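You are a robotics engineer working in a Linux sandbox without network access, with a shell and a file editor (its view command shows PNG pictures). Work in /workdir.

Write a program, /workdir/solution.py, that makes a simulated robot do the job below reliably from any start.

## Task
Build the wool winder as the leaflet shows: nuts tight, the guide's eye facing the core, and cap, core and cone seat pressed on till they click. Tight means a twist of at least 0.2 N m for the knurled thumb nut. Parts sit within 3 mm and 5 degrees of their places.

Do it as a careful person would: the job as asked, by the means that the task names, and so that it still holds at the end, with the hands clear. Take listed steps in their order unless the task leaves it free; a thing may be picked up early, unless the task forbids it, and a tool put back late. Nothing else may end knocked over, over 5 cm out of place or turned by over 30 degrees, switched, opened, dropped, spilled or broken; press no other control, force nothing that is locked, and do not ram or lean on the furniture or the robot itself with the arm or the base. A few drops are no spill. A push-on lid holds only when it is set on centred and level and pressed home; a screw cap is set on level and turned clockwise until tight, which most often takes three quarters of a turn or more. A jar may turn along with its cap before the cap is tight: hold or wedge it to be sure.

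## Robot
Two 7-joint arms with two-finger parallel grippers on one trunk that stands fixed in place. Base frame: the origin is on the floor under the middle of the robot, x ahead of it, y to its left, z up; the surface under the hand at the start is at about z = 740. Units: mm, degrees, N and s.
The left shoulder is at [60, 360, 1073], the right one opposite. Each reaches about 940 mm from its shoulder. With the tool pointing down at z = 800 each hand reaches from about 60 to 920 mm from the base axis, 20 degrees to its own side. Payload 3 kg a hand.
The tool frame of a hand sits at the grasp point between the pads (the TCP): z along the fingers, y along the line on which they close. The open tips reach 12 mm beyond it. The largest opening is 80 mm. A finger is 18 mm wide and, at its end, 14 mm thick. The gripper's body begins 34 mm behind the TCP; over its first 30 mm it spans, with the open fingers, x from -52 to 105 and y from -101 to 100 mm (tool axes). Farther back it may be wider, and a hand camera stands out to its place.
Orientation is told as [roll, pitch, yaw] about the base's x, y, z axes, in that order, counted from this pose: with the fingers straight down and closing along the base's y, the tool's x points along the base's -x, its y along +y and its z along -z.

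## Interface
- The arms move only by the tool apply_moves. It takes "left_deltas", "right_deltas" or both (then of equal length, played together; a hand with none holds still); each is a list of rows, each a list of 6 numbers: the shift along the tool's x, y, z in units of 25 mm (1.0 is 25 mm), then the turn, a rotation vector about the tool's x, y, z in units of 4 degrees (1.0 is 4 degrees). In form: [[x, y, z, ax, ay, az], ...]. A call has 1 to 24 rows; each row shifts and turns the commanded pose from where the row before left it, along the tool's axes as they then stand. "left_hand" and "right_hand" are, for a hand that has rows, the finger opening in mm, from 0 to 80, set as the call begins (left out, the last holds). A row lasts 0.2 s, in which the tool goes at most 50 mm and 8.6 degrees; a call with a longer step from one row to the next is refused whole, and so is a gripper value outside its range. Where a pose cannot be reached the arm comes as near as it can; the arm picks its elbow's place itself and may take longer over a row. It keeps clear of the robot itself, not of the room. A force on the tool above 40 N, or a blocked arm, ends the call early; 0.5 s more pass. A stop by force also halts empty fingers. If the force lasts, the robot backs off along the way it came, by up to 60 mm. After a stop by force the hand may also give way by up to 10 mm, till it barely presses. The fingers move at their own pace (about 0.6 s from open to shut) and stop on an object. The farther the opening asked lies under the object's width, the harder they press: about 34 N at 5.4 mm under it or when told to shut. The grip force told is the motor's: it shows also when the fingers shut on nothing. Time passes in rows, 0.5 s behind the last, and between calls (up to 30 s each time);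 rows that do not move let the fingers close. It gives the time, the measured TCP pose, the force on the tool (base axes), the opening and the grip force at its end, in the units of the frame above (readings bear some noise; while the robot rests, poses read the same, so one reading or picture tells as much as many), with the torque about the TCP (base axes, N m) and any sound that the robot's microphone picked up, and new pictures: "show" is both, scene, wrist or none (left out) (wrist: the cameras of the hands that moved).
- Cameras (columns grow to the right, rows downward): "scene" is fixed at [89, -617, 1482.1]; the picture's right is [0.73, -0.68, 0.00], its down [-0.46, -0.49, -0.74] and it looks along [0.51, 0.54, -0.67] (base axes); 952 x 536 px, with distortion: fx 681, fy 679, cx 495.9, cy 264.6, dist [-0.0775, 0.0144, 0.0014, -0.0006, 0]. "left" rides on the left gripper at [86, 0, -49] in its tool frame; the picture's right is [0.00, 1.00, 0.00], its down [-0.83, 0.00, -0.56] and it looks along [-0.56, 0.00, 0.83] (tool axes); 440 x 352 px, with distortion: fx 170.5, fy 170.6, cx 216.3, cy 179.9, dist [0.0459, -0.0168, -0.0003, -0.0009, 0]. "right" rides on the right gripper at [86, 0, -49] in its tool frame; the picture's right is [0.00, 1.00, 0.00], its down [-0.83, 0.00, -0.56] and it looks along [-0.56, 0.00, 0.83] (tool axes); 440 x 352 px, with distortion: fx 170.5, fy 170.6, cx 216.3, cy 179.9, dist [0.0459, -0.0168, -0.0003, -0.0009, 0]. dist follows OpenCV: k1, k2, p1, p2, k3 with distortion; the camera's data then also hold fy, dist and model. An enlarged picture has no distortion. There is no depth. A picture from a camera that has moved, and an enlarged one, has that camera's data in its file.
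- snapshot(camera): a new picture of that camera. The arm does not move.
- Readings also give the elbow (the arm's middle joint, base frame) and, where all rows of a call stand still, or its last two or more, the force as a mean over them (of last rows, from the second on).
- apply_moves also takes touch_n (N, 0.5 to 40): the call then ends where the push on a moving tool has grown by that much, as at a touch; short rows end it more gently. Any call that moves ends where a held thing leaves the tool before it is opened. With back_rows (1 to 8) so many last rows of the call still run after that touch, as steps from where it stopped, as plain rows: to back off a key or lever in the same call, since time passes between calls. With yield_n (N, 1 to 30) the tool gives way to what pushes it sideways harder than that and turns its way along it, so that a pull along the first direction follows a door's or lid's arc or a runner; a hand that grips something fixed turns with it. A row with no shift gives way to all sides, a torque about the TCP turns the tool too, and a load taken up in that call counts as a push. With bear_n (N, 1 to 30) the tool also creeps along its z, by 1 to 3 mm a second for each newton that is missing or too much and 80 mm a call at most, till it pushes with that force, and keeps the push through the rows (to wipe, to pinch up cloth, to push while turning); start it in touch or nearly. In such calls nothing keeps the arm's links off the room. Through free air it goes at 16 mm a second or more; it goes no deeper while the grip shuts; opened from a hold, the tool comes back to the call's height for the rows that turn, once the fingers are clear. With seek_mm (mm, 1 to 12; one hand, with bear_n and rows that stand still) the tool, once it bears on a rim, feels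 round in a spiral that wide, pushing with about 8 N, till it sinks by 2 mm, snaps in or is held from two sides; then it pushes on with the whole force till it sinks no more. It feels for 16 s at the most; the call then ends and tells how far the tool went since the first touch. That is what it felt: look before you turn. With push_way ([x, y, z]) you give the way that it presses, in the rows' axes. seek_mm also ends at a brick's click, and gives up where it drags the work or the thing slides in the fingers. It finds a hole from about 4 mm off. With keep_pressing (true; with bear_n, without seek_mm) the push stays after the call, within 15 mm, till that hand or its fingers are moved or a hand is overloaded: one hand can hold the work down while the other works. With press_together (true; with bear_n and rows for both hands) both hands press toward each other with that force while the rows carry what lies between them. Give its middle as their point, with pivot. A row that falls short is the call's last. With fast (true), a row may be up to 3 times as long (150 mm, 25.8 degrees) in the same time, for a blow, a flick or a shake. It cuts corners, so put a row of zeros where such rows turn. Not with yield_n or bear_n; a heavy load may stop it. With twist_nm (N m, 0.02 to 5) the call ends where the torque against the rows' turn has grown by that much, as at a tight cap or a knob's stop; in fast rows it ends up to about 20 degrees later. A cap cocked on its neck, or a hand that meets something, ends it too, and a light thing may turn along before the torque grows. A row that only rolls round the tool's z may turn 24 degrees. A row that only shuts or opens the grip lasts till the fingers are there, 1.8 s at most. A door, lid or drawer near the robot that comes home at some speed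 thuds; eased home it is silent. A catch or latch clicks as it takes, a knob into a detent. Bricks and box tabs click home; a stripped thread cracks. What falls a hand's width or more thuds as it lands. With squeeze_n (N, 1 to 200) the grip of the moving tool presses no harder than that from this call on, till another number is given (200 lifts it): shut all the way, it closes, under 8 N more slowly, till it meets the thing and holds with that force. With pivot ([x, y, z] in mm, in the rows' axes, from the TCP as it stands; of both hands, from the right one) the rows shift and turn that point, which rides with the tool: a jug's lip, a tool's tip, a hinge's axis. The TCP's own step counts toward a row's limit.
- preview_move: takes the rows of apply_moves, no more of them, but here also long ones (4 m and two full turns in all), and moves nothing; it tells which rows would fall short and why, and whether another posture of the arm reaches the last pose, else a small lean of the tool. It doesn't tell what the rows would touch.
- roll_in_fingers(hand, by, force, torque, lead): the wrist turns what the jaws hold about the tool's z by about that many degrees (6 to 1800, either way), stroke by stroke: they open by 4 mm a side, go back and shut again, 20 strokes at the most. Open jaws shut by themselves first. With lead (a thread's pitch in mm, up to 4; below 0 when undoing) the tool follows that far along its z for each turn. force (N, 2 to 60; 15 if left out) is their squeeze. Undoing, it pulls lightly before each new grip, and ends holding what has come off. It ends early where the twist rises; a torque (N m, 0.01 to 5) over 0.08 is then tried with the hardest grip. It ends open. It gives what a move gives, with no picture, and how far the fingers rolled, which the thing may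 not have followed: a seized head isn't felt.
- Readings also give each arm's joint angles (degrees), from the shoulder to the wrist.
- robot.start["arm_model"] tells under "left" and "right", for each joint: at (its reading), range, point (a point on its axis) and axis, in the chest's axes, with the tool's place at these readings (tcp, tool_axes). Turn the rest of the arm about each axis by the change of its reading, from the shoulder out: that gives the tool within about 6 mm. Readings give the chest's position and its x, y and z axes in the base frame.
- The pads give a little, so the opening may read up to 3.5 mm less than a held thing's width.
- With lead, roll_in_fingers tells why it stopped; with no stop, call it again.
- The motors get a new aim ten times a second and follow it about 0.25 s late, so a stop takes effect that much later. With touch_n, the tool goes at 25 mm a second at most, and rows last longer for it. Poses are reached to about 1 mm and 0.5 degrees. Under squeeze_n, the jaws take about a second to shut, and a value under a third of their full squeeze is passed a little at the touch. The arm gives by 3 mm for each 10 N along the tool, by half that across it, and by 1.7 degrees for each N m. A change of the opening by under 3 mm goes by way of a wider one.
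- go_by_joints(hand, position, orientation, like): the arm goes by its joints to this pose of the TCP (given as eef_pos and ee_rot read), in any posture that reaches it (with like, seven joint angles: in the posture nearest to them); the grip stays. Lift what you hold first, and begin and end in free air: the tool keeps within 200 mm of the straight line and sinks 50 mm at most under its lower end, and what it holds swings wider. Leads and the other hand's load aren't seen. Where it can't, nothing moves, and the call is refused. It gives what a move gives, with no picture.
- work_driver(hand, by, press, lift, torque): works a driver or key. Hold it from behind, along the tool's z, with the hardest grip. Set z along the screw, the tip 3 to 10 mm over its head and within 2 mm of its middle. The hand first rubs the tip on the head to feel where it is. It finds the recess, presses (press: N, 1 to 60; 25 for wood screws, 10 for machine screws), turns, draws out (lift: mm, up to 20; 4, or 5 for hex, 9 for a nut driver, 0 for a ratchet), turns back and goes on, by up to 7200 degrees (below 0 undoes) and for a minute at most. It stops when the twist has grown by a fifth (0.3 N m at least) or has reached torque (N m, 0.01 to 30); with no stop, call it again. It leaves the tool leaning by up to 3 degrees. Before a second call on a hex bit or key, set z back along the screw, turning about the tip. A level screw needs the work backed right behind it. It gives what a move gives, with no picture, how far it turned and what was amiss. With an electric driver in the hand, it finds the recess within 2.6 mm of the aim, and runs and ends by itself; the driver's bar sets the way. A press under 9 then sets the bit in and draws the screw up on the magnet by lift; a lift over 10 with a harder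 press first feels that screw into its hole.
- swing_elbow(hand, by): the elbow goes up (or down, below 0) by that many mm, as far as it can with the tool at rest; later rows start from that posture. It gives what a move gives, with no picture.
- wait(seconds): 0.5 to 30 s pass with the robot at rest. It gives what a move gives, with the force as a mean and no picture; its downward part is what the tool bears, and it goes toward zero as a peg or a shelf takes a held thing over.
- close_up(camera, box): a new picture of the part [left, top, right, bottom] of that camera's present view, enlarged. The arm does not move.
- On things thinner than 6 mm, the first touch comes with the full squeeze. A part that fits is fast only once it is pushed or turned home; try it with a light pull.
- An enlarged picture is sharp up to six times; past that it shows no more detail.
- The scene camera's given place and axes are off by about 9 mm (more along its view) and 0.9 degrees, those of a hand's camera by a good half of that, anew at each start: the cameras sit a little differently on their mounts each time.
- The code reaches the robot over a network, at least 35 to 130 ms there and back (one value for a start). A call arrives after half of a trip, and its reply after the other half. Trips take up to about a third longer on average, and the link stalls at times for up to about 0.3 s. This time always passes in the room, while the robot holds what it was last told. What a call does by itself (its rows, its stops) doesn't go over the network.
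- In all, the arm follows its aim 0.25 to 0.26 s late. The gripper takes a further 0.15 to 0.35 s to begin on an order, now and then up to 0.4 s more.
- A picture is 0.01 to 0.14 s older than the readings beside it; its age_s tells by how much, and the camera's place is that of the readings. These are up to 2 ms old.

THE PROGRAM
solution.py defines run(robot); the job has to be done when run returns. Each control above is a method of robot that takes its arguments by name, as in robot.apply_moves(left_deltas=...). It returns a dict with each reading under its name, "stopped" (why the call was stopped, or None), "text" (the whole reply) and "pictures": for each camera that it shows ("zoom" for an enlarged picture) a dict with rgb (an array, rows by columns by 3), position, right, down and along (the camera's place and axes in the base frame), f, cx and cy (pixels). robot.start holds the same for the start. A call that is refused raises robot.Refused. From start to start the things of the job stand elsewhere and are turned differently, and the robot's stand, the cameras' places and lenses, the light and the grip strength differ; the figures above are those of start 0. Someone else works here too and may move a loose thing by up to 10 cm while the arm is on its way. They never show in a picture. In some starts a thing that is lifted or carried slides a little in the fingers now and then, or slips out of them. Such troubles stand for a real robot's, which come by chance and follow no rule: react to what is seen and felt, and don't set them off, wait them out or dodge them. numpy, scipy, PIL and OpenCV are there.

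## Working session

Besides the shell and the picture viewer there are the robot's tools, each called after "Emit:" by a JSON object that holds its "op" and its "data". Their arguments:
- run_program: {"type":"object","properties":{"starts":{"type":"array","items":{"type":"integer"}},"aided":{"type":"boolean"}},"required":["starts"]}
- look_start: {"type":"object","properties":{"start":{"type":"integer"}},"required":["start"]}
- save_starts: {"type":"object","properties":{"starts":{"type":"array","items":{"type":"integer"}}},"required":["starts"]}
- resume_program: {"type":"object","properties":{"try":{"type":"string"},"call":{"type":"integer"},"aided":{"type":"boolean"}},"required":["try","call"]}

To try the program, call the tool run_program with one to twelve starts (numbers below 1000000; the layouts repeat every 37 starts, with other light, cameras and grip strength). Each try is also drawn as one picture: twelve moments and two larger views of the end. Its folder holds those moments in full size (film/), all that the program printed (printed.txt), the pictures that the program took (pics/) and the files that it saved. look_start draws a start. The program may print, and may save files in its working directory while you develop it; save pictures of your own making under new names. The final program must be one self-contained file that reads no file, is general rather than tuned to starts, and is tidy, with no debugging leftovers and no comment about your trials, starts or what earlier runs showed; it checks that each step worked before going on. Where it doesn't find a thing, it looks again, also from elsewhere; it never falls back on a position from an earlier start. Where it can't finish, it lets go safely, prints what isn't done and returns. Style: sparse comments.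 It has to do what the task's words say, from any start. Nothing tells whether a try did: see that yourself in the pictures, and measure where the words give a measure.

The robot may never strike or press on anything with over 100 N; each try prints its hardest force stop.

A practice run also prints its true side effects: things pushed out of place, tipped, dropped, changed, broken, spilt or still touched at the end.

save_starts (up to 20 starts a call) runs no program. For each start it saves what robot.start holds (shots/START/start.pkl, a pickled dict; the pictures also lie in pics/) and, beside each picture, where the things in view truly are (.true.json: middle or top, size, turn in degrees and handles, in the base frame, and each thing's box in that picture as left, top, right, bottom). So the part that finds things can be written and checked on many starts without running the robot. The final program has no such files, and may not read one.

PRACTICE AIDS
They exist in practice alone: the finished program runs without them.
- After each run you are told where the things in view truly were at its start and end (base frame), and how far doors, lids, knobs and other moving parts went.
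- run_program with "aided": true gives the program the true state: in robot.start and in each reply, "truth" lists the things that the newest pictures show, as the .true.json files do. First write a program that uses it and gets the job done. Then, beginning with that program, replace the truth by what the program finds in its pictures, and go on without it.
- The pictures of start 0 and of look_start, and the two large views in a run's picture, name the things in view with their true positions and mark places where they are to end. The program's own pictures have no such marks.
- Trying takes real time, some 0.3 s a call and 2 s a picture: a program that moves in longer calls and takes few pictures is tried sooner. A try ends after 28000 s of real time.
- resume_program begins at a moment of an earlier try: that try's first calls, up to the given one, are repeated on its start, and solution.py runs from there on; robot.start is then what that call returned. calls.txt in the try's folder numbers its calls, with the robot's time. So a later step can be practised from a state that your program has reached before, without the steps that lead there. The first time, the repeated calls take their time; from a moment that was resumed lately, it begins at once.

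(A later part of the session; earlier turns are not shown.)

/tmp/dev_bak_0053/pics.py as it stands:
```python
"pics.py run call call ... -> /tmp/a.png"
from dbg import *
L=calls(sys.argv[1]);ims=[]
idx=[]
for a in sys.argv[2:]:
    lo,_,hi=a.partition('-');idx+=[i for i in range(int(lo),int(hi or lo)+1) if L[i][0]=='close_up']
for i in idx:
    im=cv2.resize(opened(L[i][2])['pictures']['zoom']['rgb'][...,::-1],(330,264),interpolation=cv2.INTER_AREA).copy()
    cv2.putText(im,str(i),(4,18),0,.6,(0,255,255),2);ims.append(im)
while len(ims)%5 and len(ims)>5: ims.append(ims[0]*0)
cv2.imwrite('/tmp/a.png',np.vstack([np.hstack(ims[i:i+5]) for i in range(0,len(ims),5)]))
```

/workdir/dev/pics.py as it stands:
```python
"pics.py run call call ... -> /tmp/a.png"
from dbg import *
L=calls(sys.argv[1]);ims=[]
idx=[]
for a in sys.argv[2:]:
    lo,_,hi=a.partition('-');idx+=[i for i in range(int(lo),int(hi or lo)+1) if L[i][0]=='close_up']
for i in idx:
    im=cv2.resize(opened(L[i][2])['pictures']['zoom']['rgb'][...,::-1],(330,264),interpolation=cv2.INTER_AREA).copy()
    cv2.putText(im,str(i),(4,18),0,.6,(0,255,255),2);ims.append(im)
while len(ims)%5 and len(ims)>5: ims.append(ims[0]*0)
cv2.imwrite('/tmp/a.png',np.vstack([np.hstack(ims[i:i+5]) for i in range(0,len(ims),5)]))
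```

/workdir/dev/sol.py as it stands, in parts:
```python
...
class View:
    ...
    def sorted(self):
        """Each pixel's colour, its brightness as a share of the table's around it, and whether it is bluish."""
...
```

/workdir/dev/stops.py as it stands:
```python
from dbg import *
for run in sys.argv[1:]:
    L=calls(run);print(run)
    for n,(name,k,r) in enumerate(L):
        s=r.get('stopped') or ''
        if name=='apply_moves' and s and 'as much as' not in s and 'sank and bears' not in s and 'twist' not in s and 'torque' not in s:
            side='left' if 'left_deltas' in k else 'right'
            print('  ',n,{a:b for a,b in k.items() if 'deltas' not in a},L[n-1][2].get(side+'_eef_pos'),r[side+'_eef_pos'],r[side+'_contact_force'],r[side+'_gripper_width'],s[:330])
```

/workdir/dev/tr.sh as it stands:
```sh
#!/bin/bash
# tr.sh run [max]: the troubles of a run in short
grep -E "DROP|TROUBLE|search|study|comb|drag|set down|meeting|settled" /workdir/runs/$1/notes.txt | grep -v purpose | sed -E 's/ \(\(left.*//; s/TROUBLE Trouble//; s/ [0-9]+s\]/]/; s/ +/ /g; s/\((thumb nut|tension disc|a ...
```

Emit:
{"op": "run_program", "data": {"starts": [20,21,22,23,24,25,26,152,154,157,159,161]}}

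```text
start 20: the program ran to its end; ended at 1164 s after 695 calls; force stops 1, the hardest at 40 N; side effects: none; picture: runs/029_start20/film.png
truly, at the start (base frame, mm): large white gear middle [750.0, 57.0, 762.0], turned -130.0 degrees; yellow gear middle [564.0, 337.0, 751.0], turned 92.0 degrees; small orange gear middle [633.0, 383.0, 762.0], turned -111.0 degrees; black spacer middle [799.0, 434.0, 752.0], turned 151.0 degrees; black spacer middle [666.0, 222.0, 752.0], turned -109.0 degrees; gear cover middle [786.0, 275.0, 757.0], turned -89.0 degrees; red crank middle [808.0, -448.0, 764.0], turned 5.0 degrees; black platter middle [454.0, -442.0, 760.0], turned 162.0 degrees; yarn guide middle [668.0, -426.0, 807.0], turned -1.0 degrees; white tension disc middle [648.0, -222.0, 744.0], turned -88.0 degrees; white tension disc middle [451.0, -365.0, 744.0], turned 138.0 degrees; tension spring middle [850.0, -238.0, 749.0], turned 152.0 degrees; black axle cap middle [689.0, -137.0, 748.0], turned 59.0 degrees; teal core middle [452.0, -86.0, 781.0], turned -143.0 degrees; knurled thumb nut middle [769.0, -64.0, 748.0], turned -88.0 degrees; knurled thumb nut middle [771.0, -164.0, 748.0], turned 123.0 degrees
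truly, at the end (base frame, mm): large white gear middle [622.0, 101.0, 776.0], turned -125.0 degrees; yellow gear middle [622.0, 40.0, 765.0], turned 61.0 degrees; small orange gear middle [622.0, 4.0, 776.0], turned -137.0 degrees; black spacer middle [622.0, -50.0, 764.0], turned 110.0 degrees; black spacer middle [622.0, 156.0, 764.0], turned -124.0 degrees; gear cover middle [623.0, 52.0, 780.0], turned -90.0 degrees; red crank middle [633.0, 118.0, 815.0], turned -123.0 degrees; black platter middle [622.0, 4.0, 806.0], turned -137.0 degrees; yarn guide middle [552.0, 4.0, 811.0], turned 90.0 degrees; white tension disc middle [557.0, -85.0, 768.0], turned -73.0 degrees; white tension disc middle [557.0, -85.0, 777.0], turned 168.0 degrees; tension spring middle [557.0, -86.0, 791.0], turned 167.0 degrees; black axle cap middle [623.0, 101.0, 820.0], turned 97.0 degrees; teal core middle [622.0, 4.0, 848.0], turned -142.0 degrees; knurled thumb nut middle [622.0, 155.0, 791.0], turned -100.0 degrees; knurled thumb nut middle [622.0, -50.0, 791.0], turned 116.0 degrees
cpu 31 s, clock 1164 s

start 21: the program ran to its end; ended at 904 s after 541 calls; force stops 0; side effects: none; picture: runs/029_start21/film.png
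truly, at the start (base frame, mm): large white gear middle [493.0, 218.0, 762.0], turned -170.0 degrees; yellow gear middle [508.0, 553.0, 751.0], turned 32.0 degrees; small orange gear middle [714.0, 558.0, 762.0], turned 60.0 degrees; black spacer middle [569.0, 660.0, 752.0], turned -154.0 degrees; black spacer middle [681.0, 409.0, 752.0], turned -54.0 degrees; gear cover middle [805.0, 380.0, 757.0], turned -111.0 degrees; red crank middle [518.0, -166.0, 764.0], turned -71.0 degrees; black platter middle [675.0, -199.0, 760.0], turned -141.0 degrees; yarn guide middle [820.0, -236.0, 807.0], turned 6.0 degrees; white tension disc middle [742.0, -284.0, 744.0], turned 174.0 degrees; white tension disc middle [524.0, 57.0, 744.0], turned -133.0 degrees; tension spring middle [835.0, 58.0, 749.0], turned -93.0 degrees; black axle cap middle [808.0, -30.0, 748.0], turned -170.0 degrees; teal core middle [650.0, -289.0, 781.0], turned 76.0 degrees; knurled thumb nut middle [598.0, 402.0, 748.0], turned -38.0 degrees; knurled thumb nut middle [774.0, 136.0, 748.0], turned 39.0 degrees
truly, at the end (base frame, mm): large white gear middle [672.0, 251.0, 776.0], turned -168.0 degrees; yellow gear middle [672.0, 190.0, 765.0], turned -13.0 degrees; small orange gear middle [672.0, 154.0, 776.0], turned 14.0 degrees; black spacer middle [672.0, 100.0, 764.0], turned 145.0 degrees; black spacer middle [672.0, 305.0, 764.0], turned -68.0 degrees; gear cover middle [671.0, 203.0, 780.0], turned -90.0 degrees; red crank middle [679.0, 270.0, 815.0], turned -111.0 degrees; black platter middle [672.0, 154.0, 806.0], turned -106.0 degrees; yarn guide middle [602.0, 154.0, 811.0], turned 90.0 degrees; white tension disc middle [608.0, 65.0, 777.0], turned -157.0 degrees; white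 tension disc middle [607.0, 65.0, 768.0], turned -134.0 degrees; tension spring middle [607.0, 65.0, 791.0], turned -108.0 degrees; black axle cap middle [672.0, 251.0, 819.0], turned -155.0 degrees; teal core middle [672.0, 154.0, 848.0], turned 106.0 degrees; knurled thumb nut middle [607.0, 65.0, 808.0], turned -98.0 degrees; knurled thumb nut middle [672.0, 305.0, 791.0], turned 29.0 degrees
cpu 17 s, clock 904 s

start 22: the program ran to its end; ended at 910 s after 556 calls; force stops 0; side effects: none; picture: runs/029_start22/film.png
truly, at the start (base frame, mm): large white gear middle [547.0, 364.0, 762.0], turned 180.0 degrees; yellow gear middle [720.0, 438.0, 751.0], turned -157.0 degrees; small orange gear middle [376.0, 182.0, 762.0], turned 167.0 degrees; black spacer middle [599.0, 277.0, 752.0], turned -149.0 degrees; black spacer middle [827.0, 216.0, 752.0], turned -29.0 degrees; gear cover middle [757.0, 250.0, 757.0], turned -90.0 degrees; red crank middle [508.0, -339.0, 764.0], turned -74.0 degrees; black platter middle [557.0, -485.0, 760.0], turned 57.0 degrees; yarn guide middle [757.0, -400.0, 807.0], turned 0.0 degrees; white tension disc middle [480.0, -104.0, 744.0], turned 6.0 degrees; white tension disc middle [825.0, -376.0, 744.0], turned 162.0 degrees; tension spring middle [737.0, -323.0, 757.0], turned -147.0 degrees; black axle cap middle [465.0, -18.0, 748.0], turned 178.0 degrees; teal core middle [682.0, -504.0, 781.0], turned 4.0 degrees; knurled thumb nut middle [705.0, -215.0, 748.0], turned 179.0 degrees; knurled thumb nut middle [410.0, 83.0, 748.0], turned 162.0 degrees
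truly, at the end (base frame, mm): large white gear middle [622.0, 51.0, 776.0], turned 150.0 degrees; yellow gear middle [622.0, -10.0, 765.0], turned 157.0 degrees; small orange gear middle [622.0, -46.0, 776.0], turned 150.0 degrees; black spacer middle [622.0, 105.0, 764.0], turned -159.0 degrees; black spacer middle [622.0, -99.0, 764.0], turned -62.0 degrees; gear cover middle [621.0, 3.0, 780.0], turned -90.0 degrees; red crank middle [622.0, 71.0, 815.0], turned -90.0 degrees; black platter middle [622.0, -46.0, 806.0], turned 90.0 degrees; yarn guide middle [552.0, -46.0, 811.0], turned 90.0 degrees; white tension disc middle [557.0, -135.0, 768.0], turned 4.0 degrees; white tension disc middle [557.0, -134.0, 777.0], turned -169.0 degrees; tension spring middle [558.0, -134.0, 791.0], turned -121.0 degrees; black axle cap middle [622.0, 51.0, 819.0], turned 178.0 degrees; teal core middle [622.0, -46.0, 848.0], turned 48.0 degrees; knurled thumb nut middle [622.0, -100.0, 791.0], turned 171.0 degrees; knurled thumb nut middle [557.0, -135.0, 808.0], turned 110.0 degrees
cpu 21 s, clock 910 s

start 23: the program ran to its end; ended at 976 s after 746 calls; force stops 0; side effects: none; picture: runs/029_start23/film.png
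truly, at the start (base frame, mm): large white gear middle [519.0, 405.0, 762.0], turned -105.0 degrees; yellow gear middle [442.0, 238.0, 751.0], turned 2.0 degrees; small orange gear middle [832.0, 299.0, 762.0], turned -91.0 degrees; black spacer middle [466.0, 148.0, 752.0], turned 167.0 degrees; black spacer middle [469.0, -96.0, 752.0], turned -151.0 degrees; gear cover middle [691.0, 306.0, 757.0], turned -56.0 degrees; red crank middle [512.0, -465.0, 764.0], turned -92.0 degrees; black platter middle [411.0, -282.0, 760.0], turned -152.0 degrees; yarn guide middle [756.0, -344.0, 807.0], turned -1.0 degrees; white tension disc middle [530.0, -268.0, 744.0], turned 110.0 degrees; white tension disc middle [721.0, -118.0, 744.0], turned -152.0 degrees; tension spring middle [618.0, -332.0, 749.0], turned 35.0 degrees; black axle cap middle [753.0, -518.0, 748.0], turned 145.0 degrees; teal core middle [467.0, -379.0, 781.0], turned 42.0 degrees; knurled thumb nut middle [410.0, 16.0, 748.0], turned 53.0 degrees; knurled thumb nut middle [737.0, 127.0, 748.0], turned -45.0 degrees
truly, at the end (base frame, mm): large white gear middle [622.0, 51.0, 776.0], turned -135.0 degrees; yellow gear middle [622.0, -10.0, 765.0], turned -15.0 degrees; black spacer middle [622.0, -100.0, 764.0], turned 126.0 degrees; black spacer middle [622.0, 105.0, 764.0], turned -154.0 degrees; gear cover middle [622.0, 2.0, 780.0], turned -90.0 degrees; red crank middle [616.0, 70.0, 815.0], turned -74.0 degrees; black platter middle [622.0, -47.0, 806.0], turned -136.0 degrees; yarn guide middle [552.0, -46.0, 811.0], turned 90.0 degrees; white tension disc middle [557.0, -134.0, 777.0], turned 124.0 degrees; white tension disc middle [557.0, -135.0, 768.0], turned -151.0 degrees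; tension spring middle [556.0, -136.0, 791.0], turned 51.0 degrees; black axle cap middle [622.0, 51.0, 819.0], turned -156.0 degrees; teal core middle [622.0, -47.0, 848.0], turned 71.0 degrees; knurled thumb nut middle [557.0, -135.0, 808.0], turned -1.0 degrees; knurled thumb nut middle [622.0, 105.0, 791.0], turned -76.0 degrees; knurled thumb nut middle [622.0, -100.0, 791.0], turned 114.0 degrees
cpu 23 s, clock 976 s

start 24: the program ran to its end; ended at 843 s after 521 calls; force stops 0; side effects: none; picture: runs/029_start24/film.png
truly, at the start (base frame, mm): large white gear middle [460.0, 306.0, 762.0], turned -49.0 degrees; yellow gear middle [643.0, 404.0, 751.0], turned 0.0 degrees; small orange gear middle [579.0, 504.0, 762.0], turned -58.0 degrees; black spacer middle [618.0, 333.0, 752.0], turned -169.0 degrees; black spacer middle [564.0, 368.0, 752.0], turned 10.0 degrees; gear cover middle [760.0, 368.0, 757.0], turned -87.0 degrees; red crank middle [596.0, -177.0, 764.0], turned 179.0 degrees; black platter middle [444.0, 107.0, 760.0], turned -15.0 degrees; yarn guide middle [763.0, -261.0, 807.0], turned 2.0 degrees; white tension disc middle [731.0, -26.0, 744.0], turned -50.0 degrees; white tension disc middle [432.0, -27.0, 744.0], turned 173.0 degrees; tension spring middle [352.0, -19.0, 749.0], turned 53.0 degrees; black axle cap middle [717.0, 220.0, 748.0], turned 21.0 degrees; teal core middle [595.0, -418.0, 781.0], turned 41.0 degrees; knurled thumb nut middle [474.0, 196.0, 748.0], turned 79.0 degrees; knurled thumb nut middle [629.0, -122.0, 748.0], turned -47.0 degrees
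truly, at the end (base frame, mm): large white gear middle [622.0, 200.0, 776.0], turned -60.0 degrees; yellow gear middle [622.0, 140.0, 765.0], turned -22.0 degrees; small orange gear middle [622.0, 104.0, 776.0], turned -92.0 degrees; black spacer middle [622.0, 255.0, 764.0], turned 175.0 degrees; black spacer middle [622.0, 51.0, 764.0], turned -20.0 degrees; gear cover middle [622.0, 153.0, 780.0], turned -90.0 degrees; red crank middle [632.0, 218.0, 815.0], turned -120.0 degrees; black platter middle [622.0, 104.0, 806.0], turned -32.0 degrees; yarn guide middle [552.0, 104.0, 811.0], turned 90.0 degrees; white tension disc middle [557.0, 15.0, 768.0], turned -36.0 degrees; white tension disc middle [558.0, 15.0, 777.0], turned 172.0 degrees; tension spring middle [557.0, 14.0, 791.0], turned 42.0 degrees; black axle cap middle [622.0, 201.0, 819.0], turned -9.0 degrees; teal core middle [622.0, 104.0, 848.0], turned 86.0 degrees; knurled thumb nut middle [622.0, 50.0, 791.0], turned 58.0 degrees; knurled thumb nut middle [557.0, 15.0, 808.0], turned -55.0 degrees
cpu 17 s, clock 843 s

start 25: the program ran to its end; ended at 839 s after 558 calls; force stops 0; side effects: none; picture: runs/029_start25/film.png
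truly, at the start (base frame, mm): large white gear middle [487.0, 334.0, 762.0], turned -5.0 degrees; yellow gear middle [402.0, 530.0, 751.0], turned -36.0 degrees; small orange gear middle [458.0, 439.0, 762.0], turned -11.0 degrees; black spacer middle [745.0, 133.0, 752.0], turned -12.0 degrees; black spacer middle [495.0, 111.0, 752.0], turned -16.0 degrees; gear cover middle [717.0, 405.0, 757.0], turned -91.0 degrees; red crank middle [617.0, -334.0, 764.0], turned 24.0 degrees; black platter middle [398.0, 6.0, 760.0], turned -77.0 degrees; yarn guide middle [757.0, -300.0, 807.0], turned 0.0 degrees; white tension disc middle [882.0, -201.0, 744.0], turned -5.0 degrees; white tension disc middle [770.0, -51.0, 744.0], turned -169.0 degrees; tension spring middle [846.0, -282.0, 749.0], turned 66.0 degrees; black axle cap middle [603.0, -173.0, 748.0], turned 33.0 degrees; teal core middle [511.0, -180.0, 781.0], turned -80.0 degrees; knurled thumb nut middle [483.0, -9.0, 748.0], turned -72.0 degrees; knurled thumb nut middle [708.0, -15.0, 748.0], turned 31.0 degrees
truly, at the end (base frame, mm): large white gear middle [622.0, 151.0, 776.0], turned -15.0 degrees; yellow gear middle [622.0, 90.0, 765.0], turned -89.0 degrees; small orange gear middle [622.0, 53.0, 776.0], turned -47.0 degrees; black spacer middle [622.0, 0.0, 764.0], turned -23.0 degrees; black spacer middle [622.0, 205.0, 764.0], turned -43.0 degrees; gear cover middle [621.0, 103.0, 780.0], turned -90.0 degrees; red crank middle [616.0, 170.0, 815.0], turned -73.0 degrees; black platter middle [622.0, 53.0, 806.0], turned -47.0 degrees; yarn guide middle [420.0, -120.0, 799.0], turned 30.0 degrees; white tension disc middle [882.0, -201.0, 744.0], turned -5.0 degrees; white tension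 disc middle [557.0, -35.0, 768.0], turned -155.0 degrees; tension spring middle [846.0, -282.0, 749.0], turned 66.0 degrees; black axle cap middle [622.0, 150.0, 819.0], turned 48.0 degrees; teal core middle [622.0, 53.0, 848.0], turned -66.0 degrees; knurled thumb nut middle [622.0, 205.0, 791.0], turned -67.0 degrees; knurled thumb nut middle [622.0, 0.0, 791.0], turned 7.0 degrees
Stopped: too many steps. Not done: tension disc, tension spring, thumb nut, cone seat, yarn guide
cpu 37 s, clock 839 s

start 26: the program ran to its end; ended at 1143 s after 656 calls; force stops 0; side effects: none; picture: runs/029_start26/film.png
truly, at the start (base frame, mm): large white gear middle [681.0, 488.0, 762.0], turned 78.0 degrees; yellow gear middle [526.0, 389.0, 751.0], turned -71.0 degrees; small orange gear middle [511.0, 133.0, 762.0], turned 126.0 degrees; black spacer middle [609.0, 285.0, 752.0], turned 55.0 degrees; black spacer middle [741.0, 278.0, 752.0], turned 134.0 degrees; gear cover middle [807.0, 350.0, 757.0], turned -90.0 degrees; red crank middle [743.0, -153.0, 764.0], turned -47.0 degrees; black platter middle [742.0, -20.0, 760.0], turned -157.0 degrees; yarn guide middle [730.0, -365.0, 807.0], turned 5.0 degrees; white tension disc middle [843.0, -342.0, 744.0], turned 63.0 degrees; white tension disc middle [543.0, -169.0, 744.0], turned 85.0 degrees; tension spring middle [830.0, -1.0, 749.0], turned -59.0 degrees; black axle cap middle [866.0, -213.0, 748.0], turned -61.0 degrees; teal core middle [488.0, 50.0, 781.0], turned -17.0 degrees; knurled thumb nut middle [721.0, 403.0, 748.0], turned -52.0 degrees; knurled thumb nut middle [745.0, 59.0, 748.0], turned -82.0 degrees
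truly, at the end (base frame, mm): large white gear middle [672.0, 151.0, 776.0], turned 65.0 degrees; yellow gear middle [672.0, 90.0, 765.0], turned -104.0 degrees; small orange gear middle [672.0, 54.0, 776.0], turned 134.0 degrees; black spacer middle [672.0, 205.0, 764.0], turned 36.0 degrees; black spacer middle [672.0, 0.0, 764.0], turned 137.0 degrees; gear cover middle [671.0, 103.0, 780.0], turned -90.0 degrees; red crank middle [681.0, 169.0, 815.0], turned -116.0 degrees; black platter middle [672.0, 54.0, 806.0], turned -167.0 degrees; yarn guide middle [602.0, 54.0, 811.0], turned 90.0 degrees; white tension disc middle [607.0, -35.0, 777.0], turned 90.0 degrees; white tension disc middle [607.0, -34.0, 768.0], turned 100.0 degrees; tension spring middle [607.0, -35.0, 791.0], turned -59.0 degrees; black axle cap middle [672.0, 151.0, 819.0], turned -34.0 degrees; teal core middle [672.0, 54.0, 848.0], turned -2.0 degrees; knurled thumb nut middle [672.0, 205.0, 791.0], turned -89.0 degrees; knurled thumb nut middle [607.0, -35.0, 808.0], turned -131.0 degrees
cpu 48 s, clock 1143 s

start 152: the program ran to its end; ended at 920 s after 565 calls; force stops 0; side effects: none; picture: runs/029_start152/film.png
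truly, at the start (base frame, mm): large white gear middle [644.0, 299.0, 762.0], turned 139.0 degrees; yellow gear middle [449.0, 342.0, 751.0], turned 28.0 degrees; small orange gear middle [474.0, 131.0, 762.0], turned -132.0 degrees; black spacer middle [533.0, 233.0, 752.0], turned 121.0 degrees; black spacer middle [780.0, -27.0, 752.0], turned 81.0 degrees; gear cover middle [766.0, 190.0, 757.0], turned -86.0 degrees; red crank middle [646.0, -485.0, 764.0], turned -45.0 degrees; black platter middle [509.0, -558.0, 760.0], turned 71.0 degrees; yarn guide middle [715.0, -376.0, 807.0], turned -16.0 degrees; white tension disc middle [743.0, -73.0, 744.0], turned -113.0 degrees; white tension disc middle [371.0, -462.0, 744.0], turned -80.0 degrees; tension spring middle [504.0, -387.0, 749.0], turned -39.0 degrees; black axle cap middle [687.0, 6.0, 748.0], turned -41.0 degrees; teal core middle [526.0, -328.0, 781.0], turned -175.0 degrees; knurled thumb nut middle [708.0, -146.0, 748.0], turned -112.0 degrees; knurled thumb nut middle [481.0, -112.0, 748.0], turned -72.0 degrees
truly, at the end (base frame, mm): large white gear middle [622.0, 51.0, 776.0], turned 119.0 degrees; yellow gear middle [622.0, -10.0, 765.0], turned -6.0 degrees; small orange gear middle [622.0, -46.0, 776.0], turned -153.0 degrees; black spacer middle [622.0, -100.0, 764.0], turned 89.0 degrees; black spacer middle [622.0, 105.0, 764.0], turned 127.0 degrees; gear cover middle [621.0, 3.0, 780.0], turned -90.0 degrees; red crank middle [612.0, 69.0, 815.0], turned -61.0 degrees; black platter middle [622.0, -46.0, 806.0], turned 147.0 degrees; yarn guide middle [552.0, -46.0, 811.0], turned 90.0 degrees; white tension disc middle [557.0, -134.0, 768.0], turned -112.0 degrees; white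 tension disc middle [557.0, -135.0, 777.0], turned -35.0 degrees; tension spring middle [556.0, -135.0, 791.0], turned -9.0 degrees; black axle cap middle [622.0, 51.0, 819.0], turned -56.0 degrees; teal core middle [622.0, -46.0, 848.0], turned -146.0 degrees; knurled thumb nut middle [622.0, -100.0, 791.0], turned -130.0 degrees; knurled thumb nut middle [622.0, 105.0, 791.0], turned -67.0 degrees
cpu 24 s, clock 920 s

start 154: the program ran to its end; ended at 907 s after 547 calls; force stops 0; side effects: none; picture: runs/029_start154/film.png
truly, at the start (base frame, mm): large white gear middle [615.0, 413.0, 762.0], turned -68.0 degrees; yellow gear middle [444.0, 256.0, 751.0], turned 8.0 degrees; small orange gear middle [823.0, 95.0, 762.0], turned 61.0 degrees; black spacer middle [538.0, 317.0, 752.0], turned -143.0 degrees; black spacer middle [501.0, 151.0, 752.0], turned -19.0 degrees; gear cover middle [808.0, 282.0, 757.0], turned -86.0 degrees; red crank middle [593.0, -354.0, 764.0], turned -29.0 degrees; black platter middle [538.0, 89.0, 760.0], turned 18.0 degrees; yarn guide middle [809.0, -363.0, 807.0], turned 4.0 degrees; white tension disc middle [771.0, -51.0, 744.0], turned 13.0 degrees; white tension disc middle [619.0, -441.0, 744.0], turned -50.0 degrees; tension spring middle [584.0, -201.0, 749.0], turned 98.0 degrees; black axle cap middle [793.0, -98.0, 748.0], turned -110.0 degrees; teal core middle [780.0, -499.0, 781.0], turned -87.0 degrees; knurled thumb nut middle [572.0, 254.0, 748.0], turned -151.0 degrees; knurled thumb nut middle [733.0, 304.0, 748.0], turned 59.0 degrees
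truly, at the end (base frame, mm): large white gear middle [672.0, 101.0, 776.0], turned -90.0 degrees; yellow gear middle [672.0, 40.0, 765.0], turned -7.0 degrees; small orange gear middle [672.0, 4.0, 776.0], turned 88.0 degrees; black spacer middle [672.0, -50.0, 764.0], turned -172.0 degrees; black spacer middle [672.0, 155.0, 764.0], turned -19.0 degrees; gear cover middle [673.0, 52.0, 780.0], turned -90.0 degrees; black platter middle [672.0, 4.0, 806.0], turned -32.0 degrees; yarn guide middle [602.0, 4.0, 811.0], turned 90.0 degrees; white tension disc middle [607.0, -85.0, 768.0], turned 28.0 degrees; white tension disc middle [607.0, -85.0, 777.0], turned -19.0 degrees; tension spring middle [608.0, -85.0, 791.0], turned 98.0 degrees; black axle cap middle [672.0, 101.0, 820.0], turned -95.0 degrees; teal core middle [672.0, 4.0, 848.0], turned -42.0 degrees; knurled thumb nut middle [672.0, 155.0, 791.0], turned -169.0 degrees; knurled thumb nut middle [672.0, -50.0, 791.0], turned 6.0 degrees; knurled thumb nut middle [607.0, -85.0, 808.0], turned 45.0 degrees
cpu 19 s, clock 907 s

start 157: the program ran to its end; ended at 939 s after 559 calls; force stops 1, the hardest at 40 N; side effects: none; picture: runs/029_start157/film.png
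truly, at the start (base frame, mm): large white gear middle [411.0, 56.0, 762.0], turned 104.0 degrees; yellow gear middle [398.0, 155.0, 751.0], turned -176.0 degrees; small orange gear middle [533.0, 416.0, 762.0], turned 5.0 degrees; black spacer middle [484.0, 332.0, 752.0], turned -157.0 degrees; black spacer middle [877.0, 226.0, 752.0], turned -103.0 degrees; gear cover middle [741.0, 322.0, 757.0], turned -93.0 degrees; red crank middle [490.0, -203.0, 764.0], turned -130.0 degrees; black platter middle [589.0, -324.0, 760.0], turned -87.0 degrees; yarn guide middle [761.0, -358.0, 807.0], turned -6.0 degrees; white tension disc middle [495.0, 16.0, 744.0], turned -130.0 degrees; white tension disc middle [397.0, -69.0, 744.0], turned -54.0 degrees; tension spring middle [714.0, -248.0, 749.0], turned -1.0 degrees; black axle cap middle [484.0, -96.0, 748.0], turned -44.0 degrees; teal core middle [742.0, -145.0, 781.0], turned -111.0 degrees; knurled thumb nut middle [743.0, 15.0, 748.0], turned -148.0 degrees; knurled thumb nut middle [737.0, -79.0, 748.0], turned 2.0 degrees
truly, at the end (base frame, mm): large white gear middle [622.0, 101.0, 776.0], turned 90.0 degrees; yellow gear middle [622.0, 40.0, 765.0], turned 158.0 degrees; small orange gear middle [622.0, 4.0, 776.0], turned -31.0 degrees; black spacer middle [622.0, 155.0, 764.0], turned -174.0 degrees; black spacer middle [622.0, -50.0, 764.0], turned -101.0 degrees; gear cover middle [622.0, 52.0, 780.0], turned -90.0 degrees; black platter middle [622.0, 4.0, 806.0], turned -31.0 degrees; yarn guide middle [552.0, 4.0, 811.0], turned 90.0 degrees; white tension disc middle [557.0, -85.0, 768.0], turned -138.0 degrees; white tension disc middle [557.0, -85.0, 777.0], turned -71.0 degrees;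 tension spring middle [556.0, -85.0, 791.0], turned 14.0 degrees; black axle cap middle [622.0, 101.0, 819.0], turned -42.0 degrees; teal core middle [622.0, 4.0, 848.0], turned -96.0 degrees; knurled thumb nut middle [622.0, 155.0, 791.0], turned -170.0 degrees; knurled thumb nut middle [622.0, -50.0, 791.0], turned -23.0 degrees; knurled thumb nut middle [557.0, -85.0, 808.0], turned -33.0 degrees
cpu 20 s, clock 939 s

start 159: the program ran to its end; ended at 936 s after 555 calls; force stops 1, the hardest at 40 N; side effects: none; picture: runs/029_start159/film.png
truly, at the start (base frame, mm): large white gear middle [503.0, 470.0, 762.0], turned -135.0 degrees; yellow gear middle [484.0, 355.0, 751.0], turned -30.0 degrees; small orange gear middle [807.0, 532.0, 762.0], turned 59.0 degrees; black spacer middle [605.0, 428.0, 752.0], turned 141.0 degrees; black spacer middle [592.0, 549.0, 752.0], turned 12.0 degrees; gear cover middle [787.0, 369.0, 757.0], turned -89.0 degrees; red crank middle [454.0, 78.0, 764.0], turned -92.0 degrees; black platter middle [808.0, -349.0, 760.0], turned 110.0 degrees; yarn guide middle [688.0, -235.0, 807.0], turned -25.0 degrees; white tension disc middle [727.0, 27.0, 744.0], turned 82.0 degrees; white tension disc middle [536.0, -165.0, 744.0], turned 8.0 degrees; tension spring middle [517.0, -239.0, 749.0], turned -141.0 degrees; black axle cap middle [722.0, 159.0, 748.0], turned 87.0 degrees; teal core middle [645.0, -352.0, 781.0], turned -118.0 degrees; knurled thumb nut middle [486.0, -123.0, 748.0], turned 63.0 degrees; knurled thumb nut middle [752.0, 208.0, 748.0], turned 160.0 degrees
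truly, at the end (base frame, mm): large white gear middle [622.0, 200.0, 776.0], turned -150.0 degrees; yellow gear middle [622.0, 140.0, 765.0], turned -51.0 degrees; small orange gear middle [622.0, 103.0, 776.0], turned 28.0 degrees; black spacer middle [622.0, 255.0, 764.0], turned 127.0 degrees; black spacer middle [622.0, 50.0, 764.0], turned -24.0 degrees; gear cover middle [622.0, 152.0, 780.0], turned -90.0 degrees; red crank middle [622.0, 221.0, 815.0], turned -90.0 degrees; black platter middle [623.0, 103.0, 806.0], turned 148.0 degrees; yarn guide middle [552.0, 103.0, 811.0], turned 90.0 degrees; white tension disc middle [557.0, 15.0, 768.0], turned 67.0 degrees; white tension disc middle [557.0, 15.0, 777.0], turned 21.0 degrees; tension spring middle [556.0, 16.0, 791.0], turned -129.0 degrees; black axle cap middle [622.0, 200.0, 819.0], turned 122.0 degrees; teal core middle [623.0, 103.0, 848.0], turned -73.0 degrees; knurled thumb nut middle [557.0, 15.0, 808.0], turned 54.0 degrees; knurled thumb nut middle [622.0, 255.0, 791.0], turned 139.0 degrees
cpu 19 s, clock 936 s

start 161: the program ran to its end; ended at 980 s after 592 calls; force stops 0; side effects: none; picture: runs/029_start161/film.png
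truly, at the start (base frame, mm): large white gear middle [647.0, 482.0, 762.0], turned 22.0 degrees; yellow gear middle [531.0, 327.0, 751.0], turned -14.0 degrees; small orange gear middle [529.0, 176.0, 762.0], turned 129.0 degrees; black spacer middle [824.0, 246.0, 752.0], turned -162.0 degrees; black spacer middle [756.0, -16.0, 752.0], turned -154.0 degrees; gear cover middle [751.0, 273.0, 757.0], turned -94.0 degrees; red crank middle [703.0, -143.0, 764.0], turned -34.0 degrees; black platter middle [632.0, -325.0, 760.0], turned -80.0 degrees; yarn guide middle [790.0, -410.0, 807.0], turned 8.0 degrees; white tension disc middle [709.0, 14.0, 744.0], turned -114.0 degrees; white tension disc middle [702.0, -464.0, 744.0], turned -165.0 degrees; tension spring middle [705.0, -32.0, 749.0], turned -97.0 degrees; black axle cap middle [693.0, -336.0, 748.0], turned 47.0 degrees; teal core middle [448.0, -148.0, 781.0], turned -39.0 degrees; knurled thumb nut middle [488.0, -32.0, 748.0], turned 153.0 degrees; knurled thumb nut middle [762.0, 29.0, 748.0], turned -45.0 degrees
truly, at the end (base frame, mm): large white gear middle [622.0, 51.0, 776.0], turned -18.0 degrees; yellow gear middle [622.0, -10.0, 765.0], turned -23.0 degrees; small orange gear middle [622.0, -46.0, 776.0], turned 86.0 degrees; black spacer middle [622.0, -100.0, 764.0], turned 170.0 degrees; black spacer middle [622.0, 105.0, 764.0], turned -127.0 degrees; gear cover middle [622.0, 3.0, 780.0], turned -90.0 degrees; red crank middle [618.0, 70.0, 815.0], turned -79.0 degrees; black platter middle [622.0, -46.0, 806.0], turned -34.0 degrees; yarn guide middle [552.0, -46.0, 811.0], turned 90.0 degrees; white tension disc middle [557.0, -135.0, 768.0], turned -115.0 degrees; white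 tension disc middle [557.0, -135.0, 777.0], turned -135.0 degrees; tension spring middle [558.0, -135.0, 791.0], turned -101.0 degrees; black axle cap middle [622.0, 51.0, 820.0], turned 76.0 degrees; teal core middle [622.0, -46.0, 848.0], turned -38.0 degrees; knurled thumb nut middle [557.0, -135.0, 808.0], turned 83.0 degrees; knurled thumb nut middle [622.0, 105.0, 791.0], turned -72.0 degrees
cpu 26 s, clock 980 s
```

```bash
cd /workdir/dev; export OMP_NUM_THREADS=1 OPENBLAS_NUM_THREADS=1; for s in 20 21 22 23 24 25 26 152 154 157 159 161; do echo "--- $s"; ./tr.sh 029_start$s 30 | grep -v -E "settled|meeting|^\[3[0-9]\] study" | cut -c1-110; done; python stops.py 029_start20 029_start157 029_start159 | cut -c1-330
```

```text
--- 20
[42] TROUBLE Slipped('the white gear left the fingers')
s0 [49] study ((white gear 0.6)) [687.9 71.0 769.5] [ 0.2 -0. 0.9]
[303] ('the crank did not go on')
[309] set down crank [419.2 121.1 765.6]
[316] study (0.7) [419.7 121.4 764.0] [-0.3 -0.0 0.9]
[322] TROUBLE Slipped('the crank left the fingers')
s0 [329] study (0.7) [482.7 142.3 752.6] [-0.1 0.9 0.0]
[344] set down crank [420.8 39.6 765.1]
[352] study (0.6) [421.4 39.2 763.6] [0.1 0.3 0.9]
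[373] ('the crank did not go on')
[379] set down crank [419.9 119.8 764.1]
[386] study (0.7) [420.1 119.9 763.5] [-0.3 0.1 0.9]
[524] ('the thumb nut did not go on')
[529] set down thumb nut [439.5 -80.2 748.3]
--- 21
--- 22
[61] study () None None
[61] ('the yellow gear could not be taken')
[373] study (0.2 0.3 0.7) [ 737.7 -322.5 756.7] [ 0.0 -0.0 1. ]
--- 23
[140] study () None None
[140] ('the thumb nut could not be taken')
s0 [301] ('the crank did not go on')
[306] set down crank [460.3 200.1 764.4]
[313] study (0.7) [460.2 198.7 763.8 ] [-0.3 0.1 0.9]
[412] ('the hands cannot meet')
[417] set down platter [ 399.2 -240.5 761.1]
--- 24
--- 25
[344] set down yarn guide [ 420.4 -119.5 798.4]
s0 s1 s0 s1 s0 s1 s0 s1 s0 s1 s0 s1 s0 s1 [506] study (0.7 0.5) [ 738.6 -108.1 748.5] [-0. -0.0 1. ]
s0 s1 s0 s1 
--- 26
[51] ('the white gear did not go on')
[56] set down white gear [439.9 221.1 762.7]
[144] ('the gear cover did not go on')
[150] set down gear cover [808.0 350.2 760.5]
[175] TROUBLE Slipped('the thumb nut left the fingers')
s0 [258] study (0.4 0.3 0.3 0.3 0.5 0.3) [569.3 257.8 748.1] [0.0 0.0 1. ]
[342] study (0.6) [740.8 -20.3 760.5] [0.0 0.0 1. ]
[372] study (0.2 0.6 0.4) [ 865.2 -213.3 748.1] [ 0.0 -0.0 1. ]
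[404] ('the tension disc could not be taken')
s0 [467] TROUBLE Slipped('the thumb nut left the fingers')
s0 [475] comb thumb nut 0.3 [609.0 59.1 779.8] [-0.6 0.0 0.7] (2.0 2.0 2.0)
[489] set down thumb nut [500.1 160.8 747.9]
--- 152
[356] study (0.7 0.5) [ 571.1 -262.9 747.1] [-0.0 0. 1. ]
s0 [388] study (0.1 0.2 0.6) [ 503.0 -386.7 749.1] [-0.0 -0. 1. ]
--- 154
[74] study () None None
[74] ('the orange gear could not be taken')
--- 157
[342] study () None None
[342] ('the tension disc could not be taken')
s0 
--- 159
[47] study () None None
[47] ('the white gear could not be taken')
[538] ('the arm met something at the yarn guide')
--- 161
[211] TROUBLE Slipped('the thumb nut left the fingers')
s0 [219] comb thumb nut 0.3 [ 611.7 -125.0 764.2 ] [-0.0 -1. 0.0] (2.0 2.0 2.0)
[226] study (0.6 0.5) [535.4 17.6 759.1] [ 0.0 -0. -1. ]
[252] set down thumb nut [439.5 60.5 748.3]
029_start20
   322 {} [440.8, 121.9, 765.6] [546.4, 65.8, 812.6] [-0.8, -0.4, 0.8] 0.0 stopped in row 12 (left hand): the held thing left the tool; the commanded pose is now the measured one
   481 {'bear_n': 8, 'seek_mm': 4} [557.9, -84.8, 829.4] [556.9, -85.2, 780.9] [0.5, 0.4, 0.5] 26.3 stopped in row 2 (right hand): the force on the tool passed its limit at 40 N (the readings are from after the stop); the commanded pose is now the measured one
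029_start157
   356 {'bear_n': 8, 'seek_mm': 4} [557.9, -84.6, 809.7] [557.3, -84.5, 780.8] [0.2, 0.2, -0.4] 26.9 stopped in row 2 (right hand): the force on the tool passed its limit at 40 N (the readings are from after the stop); the commanded pose is now the measured one
029_start159
   352 {'bear_n': 8, 'seek_mm': 4} [556.9, 17.0, 809.8] [557.1, 18.5, 780.9] [-0.3, -0.4, 1.8] 26.9 stopped in row 2 (left hand): the force on the tool passed its limit at 40 N (the readings are from after the stop); the commanded pose is now the measured one
```

View /workdir/runs/029_start25/film.png

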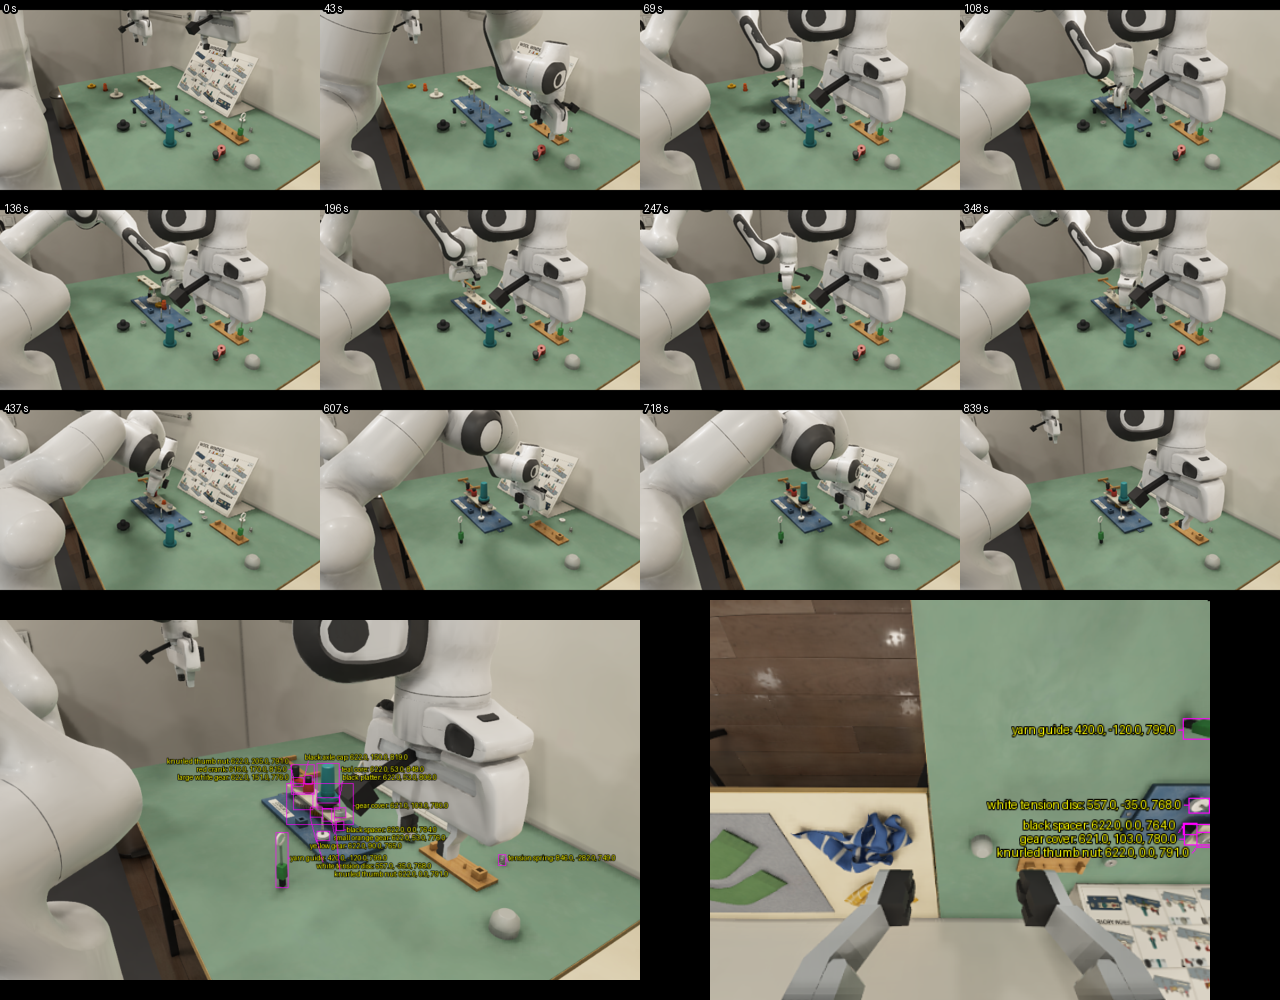

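```bash
cd /workdir/dev; export OMP_NUM_THREADS=1 OPENBLAS_NUM_THREADS=1; awk -F'[][ ]' '$2>=330 && $2<=400' ../runs/029_start25/notes.txt | cut -c1-200; python pics.py 029_start25 345-378
```

```text
[330 536s]   verify tension disc 0.91 [-0.39  0.41  1.23] turn -0.0
[330 536s] == fit tension disc
[334 546s] examine yarn guide ((yarn guide 0.66)) [-0.05  5.3  -0.01]
[334 546s] grasp right yarn guide tcp in part [  0.   0. 113.] lean 0.0 roll (611.31 3.8) q7 21.0
[338 551s]   shut 4.4 error [ 0.42 -0.49  1.  ] force [-0.1 -0.8 -0.6]
[340 555s]   load (0.77 0.7) [-0.32 -0.07  0.13] [ 0.06 -0.51 -0.27]
[344 559s] set down yarn guide [ 420.42 -119.5   798.46]
[351 569s] examine tension disc ((thumb nut 0.98) (tension disc 0.98)) [ 0.19  0.45 -0.08]
[353 576s] unwind right (-143.5 40.5 128.1 149.0 -34.6 63.4 9.6)
[354 582s] == fit tension disc
[356 585s] examine tension disc ((thumb nut 0.8) (tension disc 0.45)) [0.38 0.56 0.07]
[356 585s] == fit tension disc
[356 585s] search tension disc 0
[356 585s] search tension disc 1
[375 604s] examine tension disc ((thumb nut 0.98) (tension disc 0.96)) [ 0.8   0.45 -0.06]
[375 604s] == fit tension disc
[377 607s] examine tension disc ((thumb nut 0.62) (tension disc 0.51)) [ 0.71 -0.76 -0.04]
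[377 607s] == fit tension disc
[377 607s] search tension disc 0
[377 607s] search tension disc 1
[397 630s] examine tension disc ((thumb nut 0.99) (tension disc 0.95)) [ 0.52 -0.2  -0.06]
[397 630s] == fit tension disc
[399 634s] examine tension disc ((thumb nut 0.62) (tension disc 0.5)) [ 0.62 -0.43 -0.04]
[399 634s] == fit tension disc
[399 634s] search tension disc 0
[399 634s] search tension disc 1
```

View /tmp/a.png

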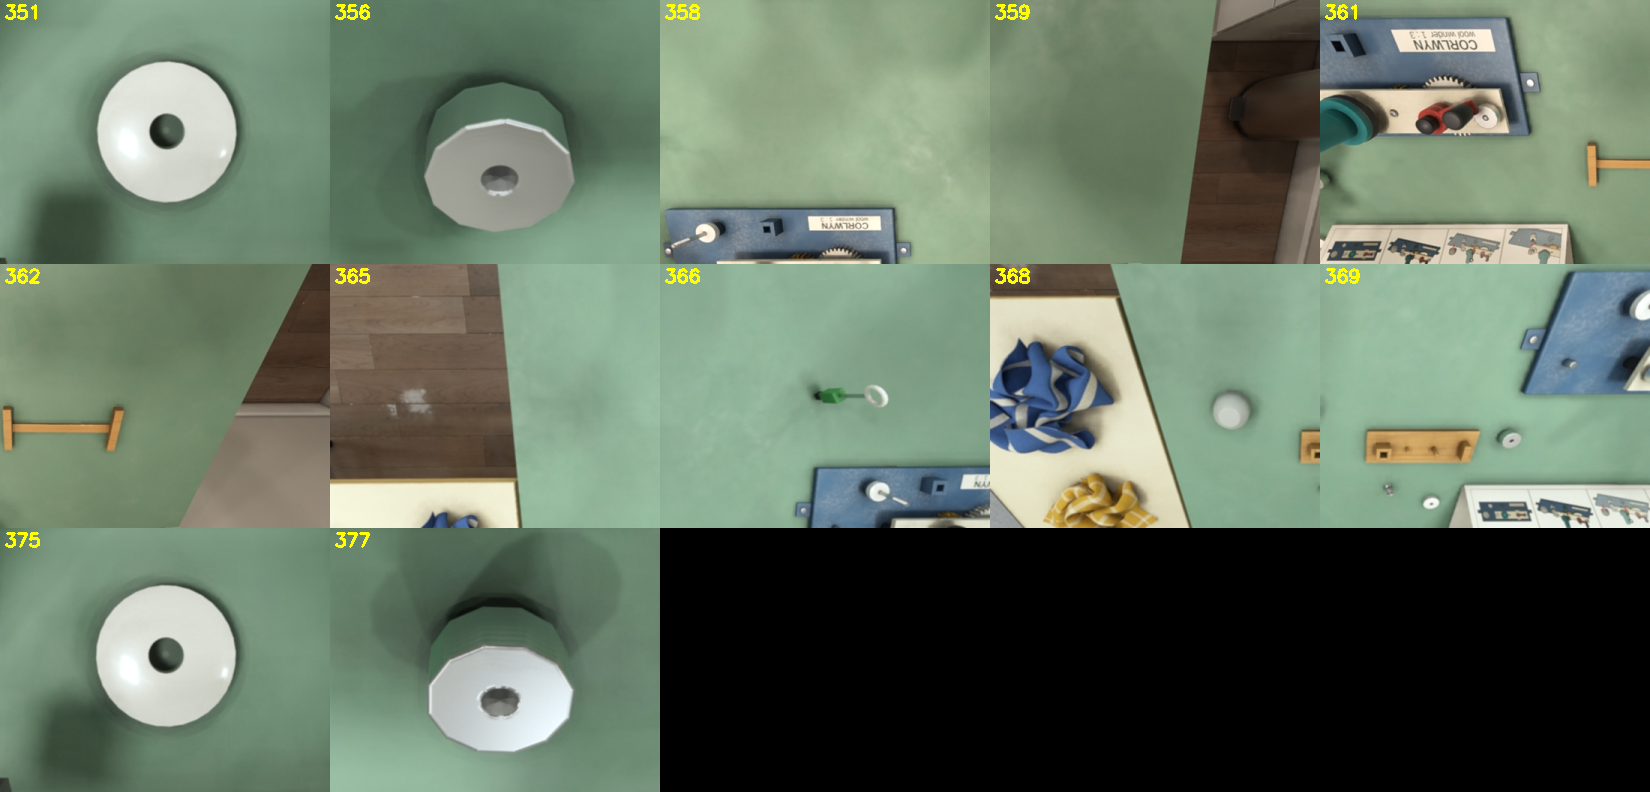

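```bash
cd /workdir/dev; export OMP_NUM_THREADS=1 OPENBLAS_NUM_THREADS=1; python - <<'E'
import glob,re,numpy as np,collections
out=[]
for f in sorted(glob.glob('/workdir/runs/02[4-9]_*/notes.txt')):
    for l in open(f):
        if ' examine ' not in l:continue
        m=re.findall(r'\(([a-z ]+) (-?[0-9.]+)\)',l)
        if len(m)<2:continue
        s=sorted([(float(v)/(0.7 if 'spring' in k else 1),k) for k,v in m])[::-1]
        if s[0][0]<.38:continue
        out.append((s[0][0]-s[1][0],f.split('/')[3],l.strip()[:125]))
print(len(out),np.histogram([o[0] for o in out],[0,.04,.08,.12,.16,.2,.3,.4,1])[0])
for o in sorted(out):
    if o[0]<.16 and o[1]!='029_start25':print('%.2f'%o[0],*o[1:])
E
```

```text
461 [  2  13   6   6  11  82 149 192]
0.05 027_start87 [410 759s] examine tension disc ((thumb nut 0.91) (tension disc 0.96)) [0.3  0.41 0.07]
0.06 027_start87 [421 786s] examine tension disc ((thumb nut 0.91) (tension disc 0.97)) [-0.22 -0.11  0.06]
0.06 028_start114 [324 578s] examine axle cap ((spacer 0.36) (axle cap 0.42) (tension spring 0.25)) [-1.09 -5.36 -0.06]
0.07 029_start152 [201 355s] examine thumb nut ((thumb nut 0.54) (tension disc 0.47)) [ 0.31 -0.21 -0.03]
0.09 026_start46 [200 403s] examine thumb nut ((thumb nut 0.65) (tension disc 0.56)) [ 0.06  0.11 -0.07]
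0.10 025_start48 [182 355s] examine spacer ((spacer 0.42) (axle cap 0.53) (tension spring 0.3)) [ 4.96 -2.11 -8.99]
0.11 029_start24 [120 191s] examine thumb nut ((thumb nut 0.67) (tension disc 0.56)) [-0.67 -0.6  -0.06]
0.12 027_start90 [170 292s] examine thumb nut ((thumb nut 0.68) (tension disc 0.56)) [ 0.27  0.41 -0.1 ]
0.13 025_start46 [228 500s] examine thumb nut ((thumb nut 0.67) (tension disc 0.54)) [-0.24  0.08 -0.08]
0.14 029_start152 [133 226s] examine thumb nut ((thumb nut 0.65) (tension disc 0.51)) [ 1.24  0.73 -0.06]
```

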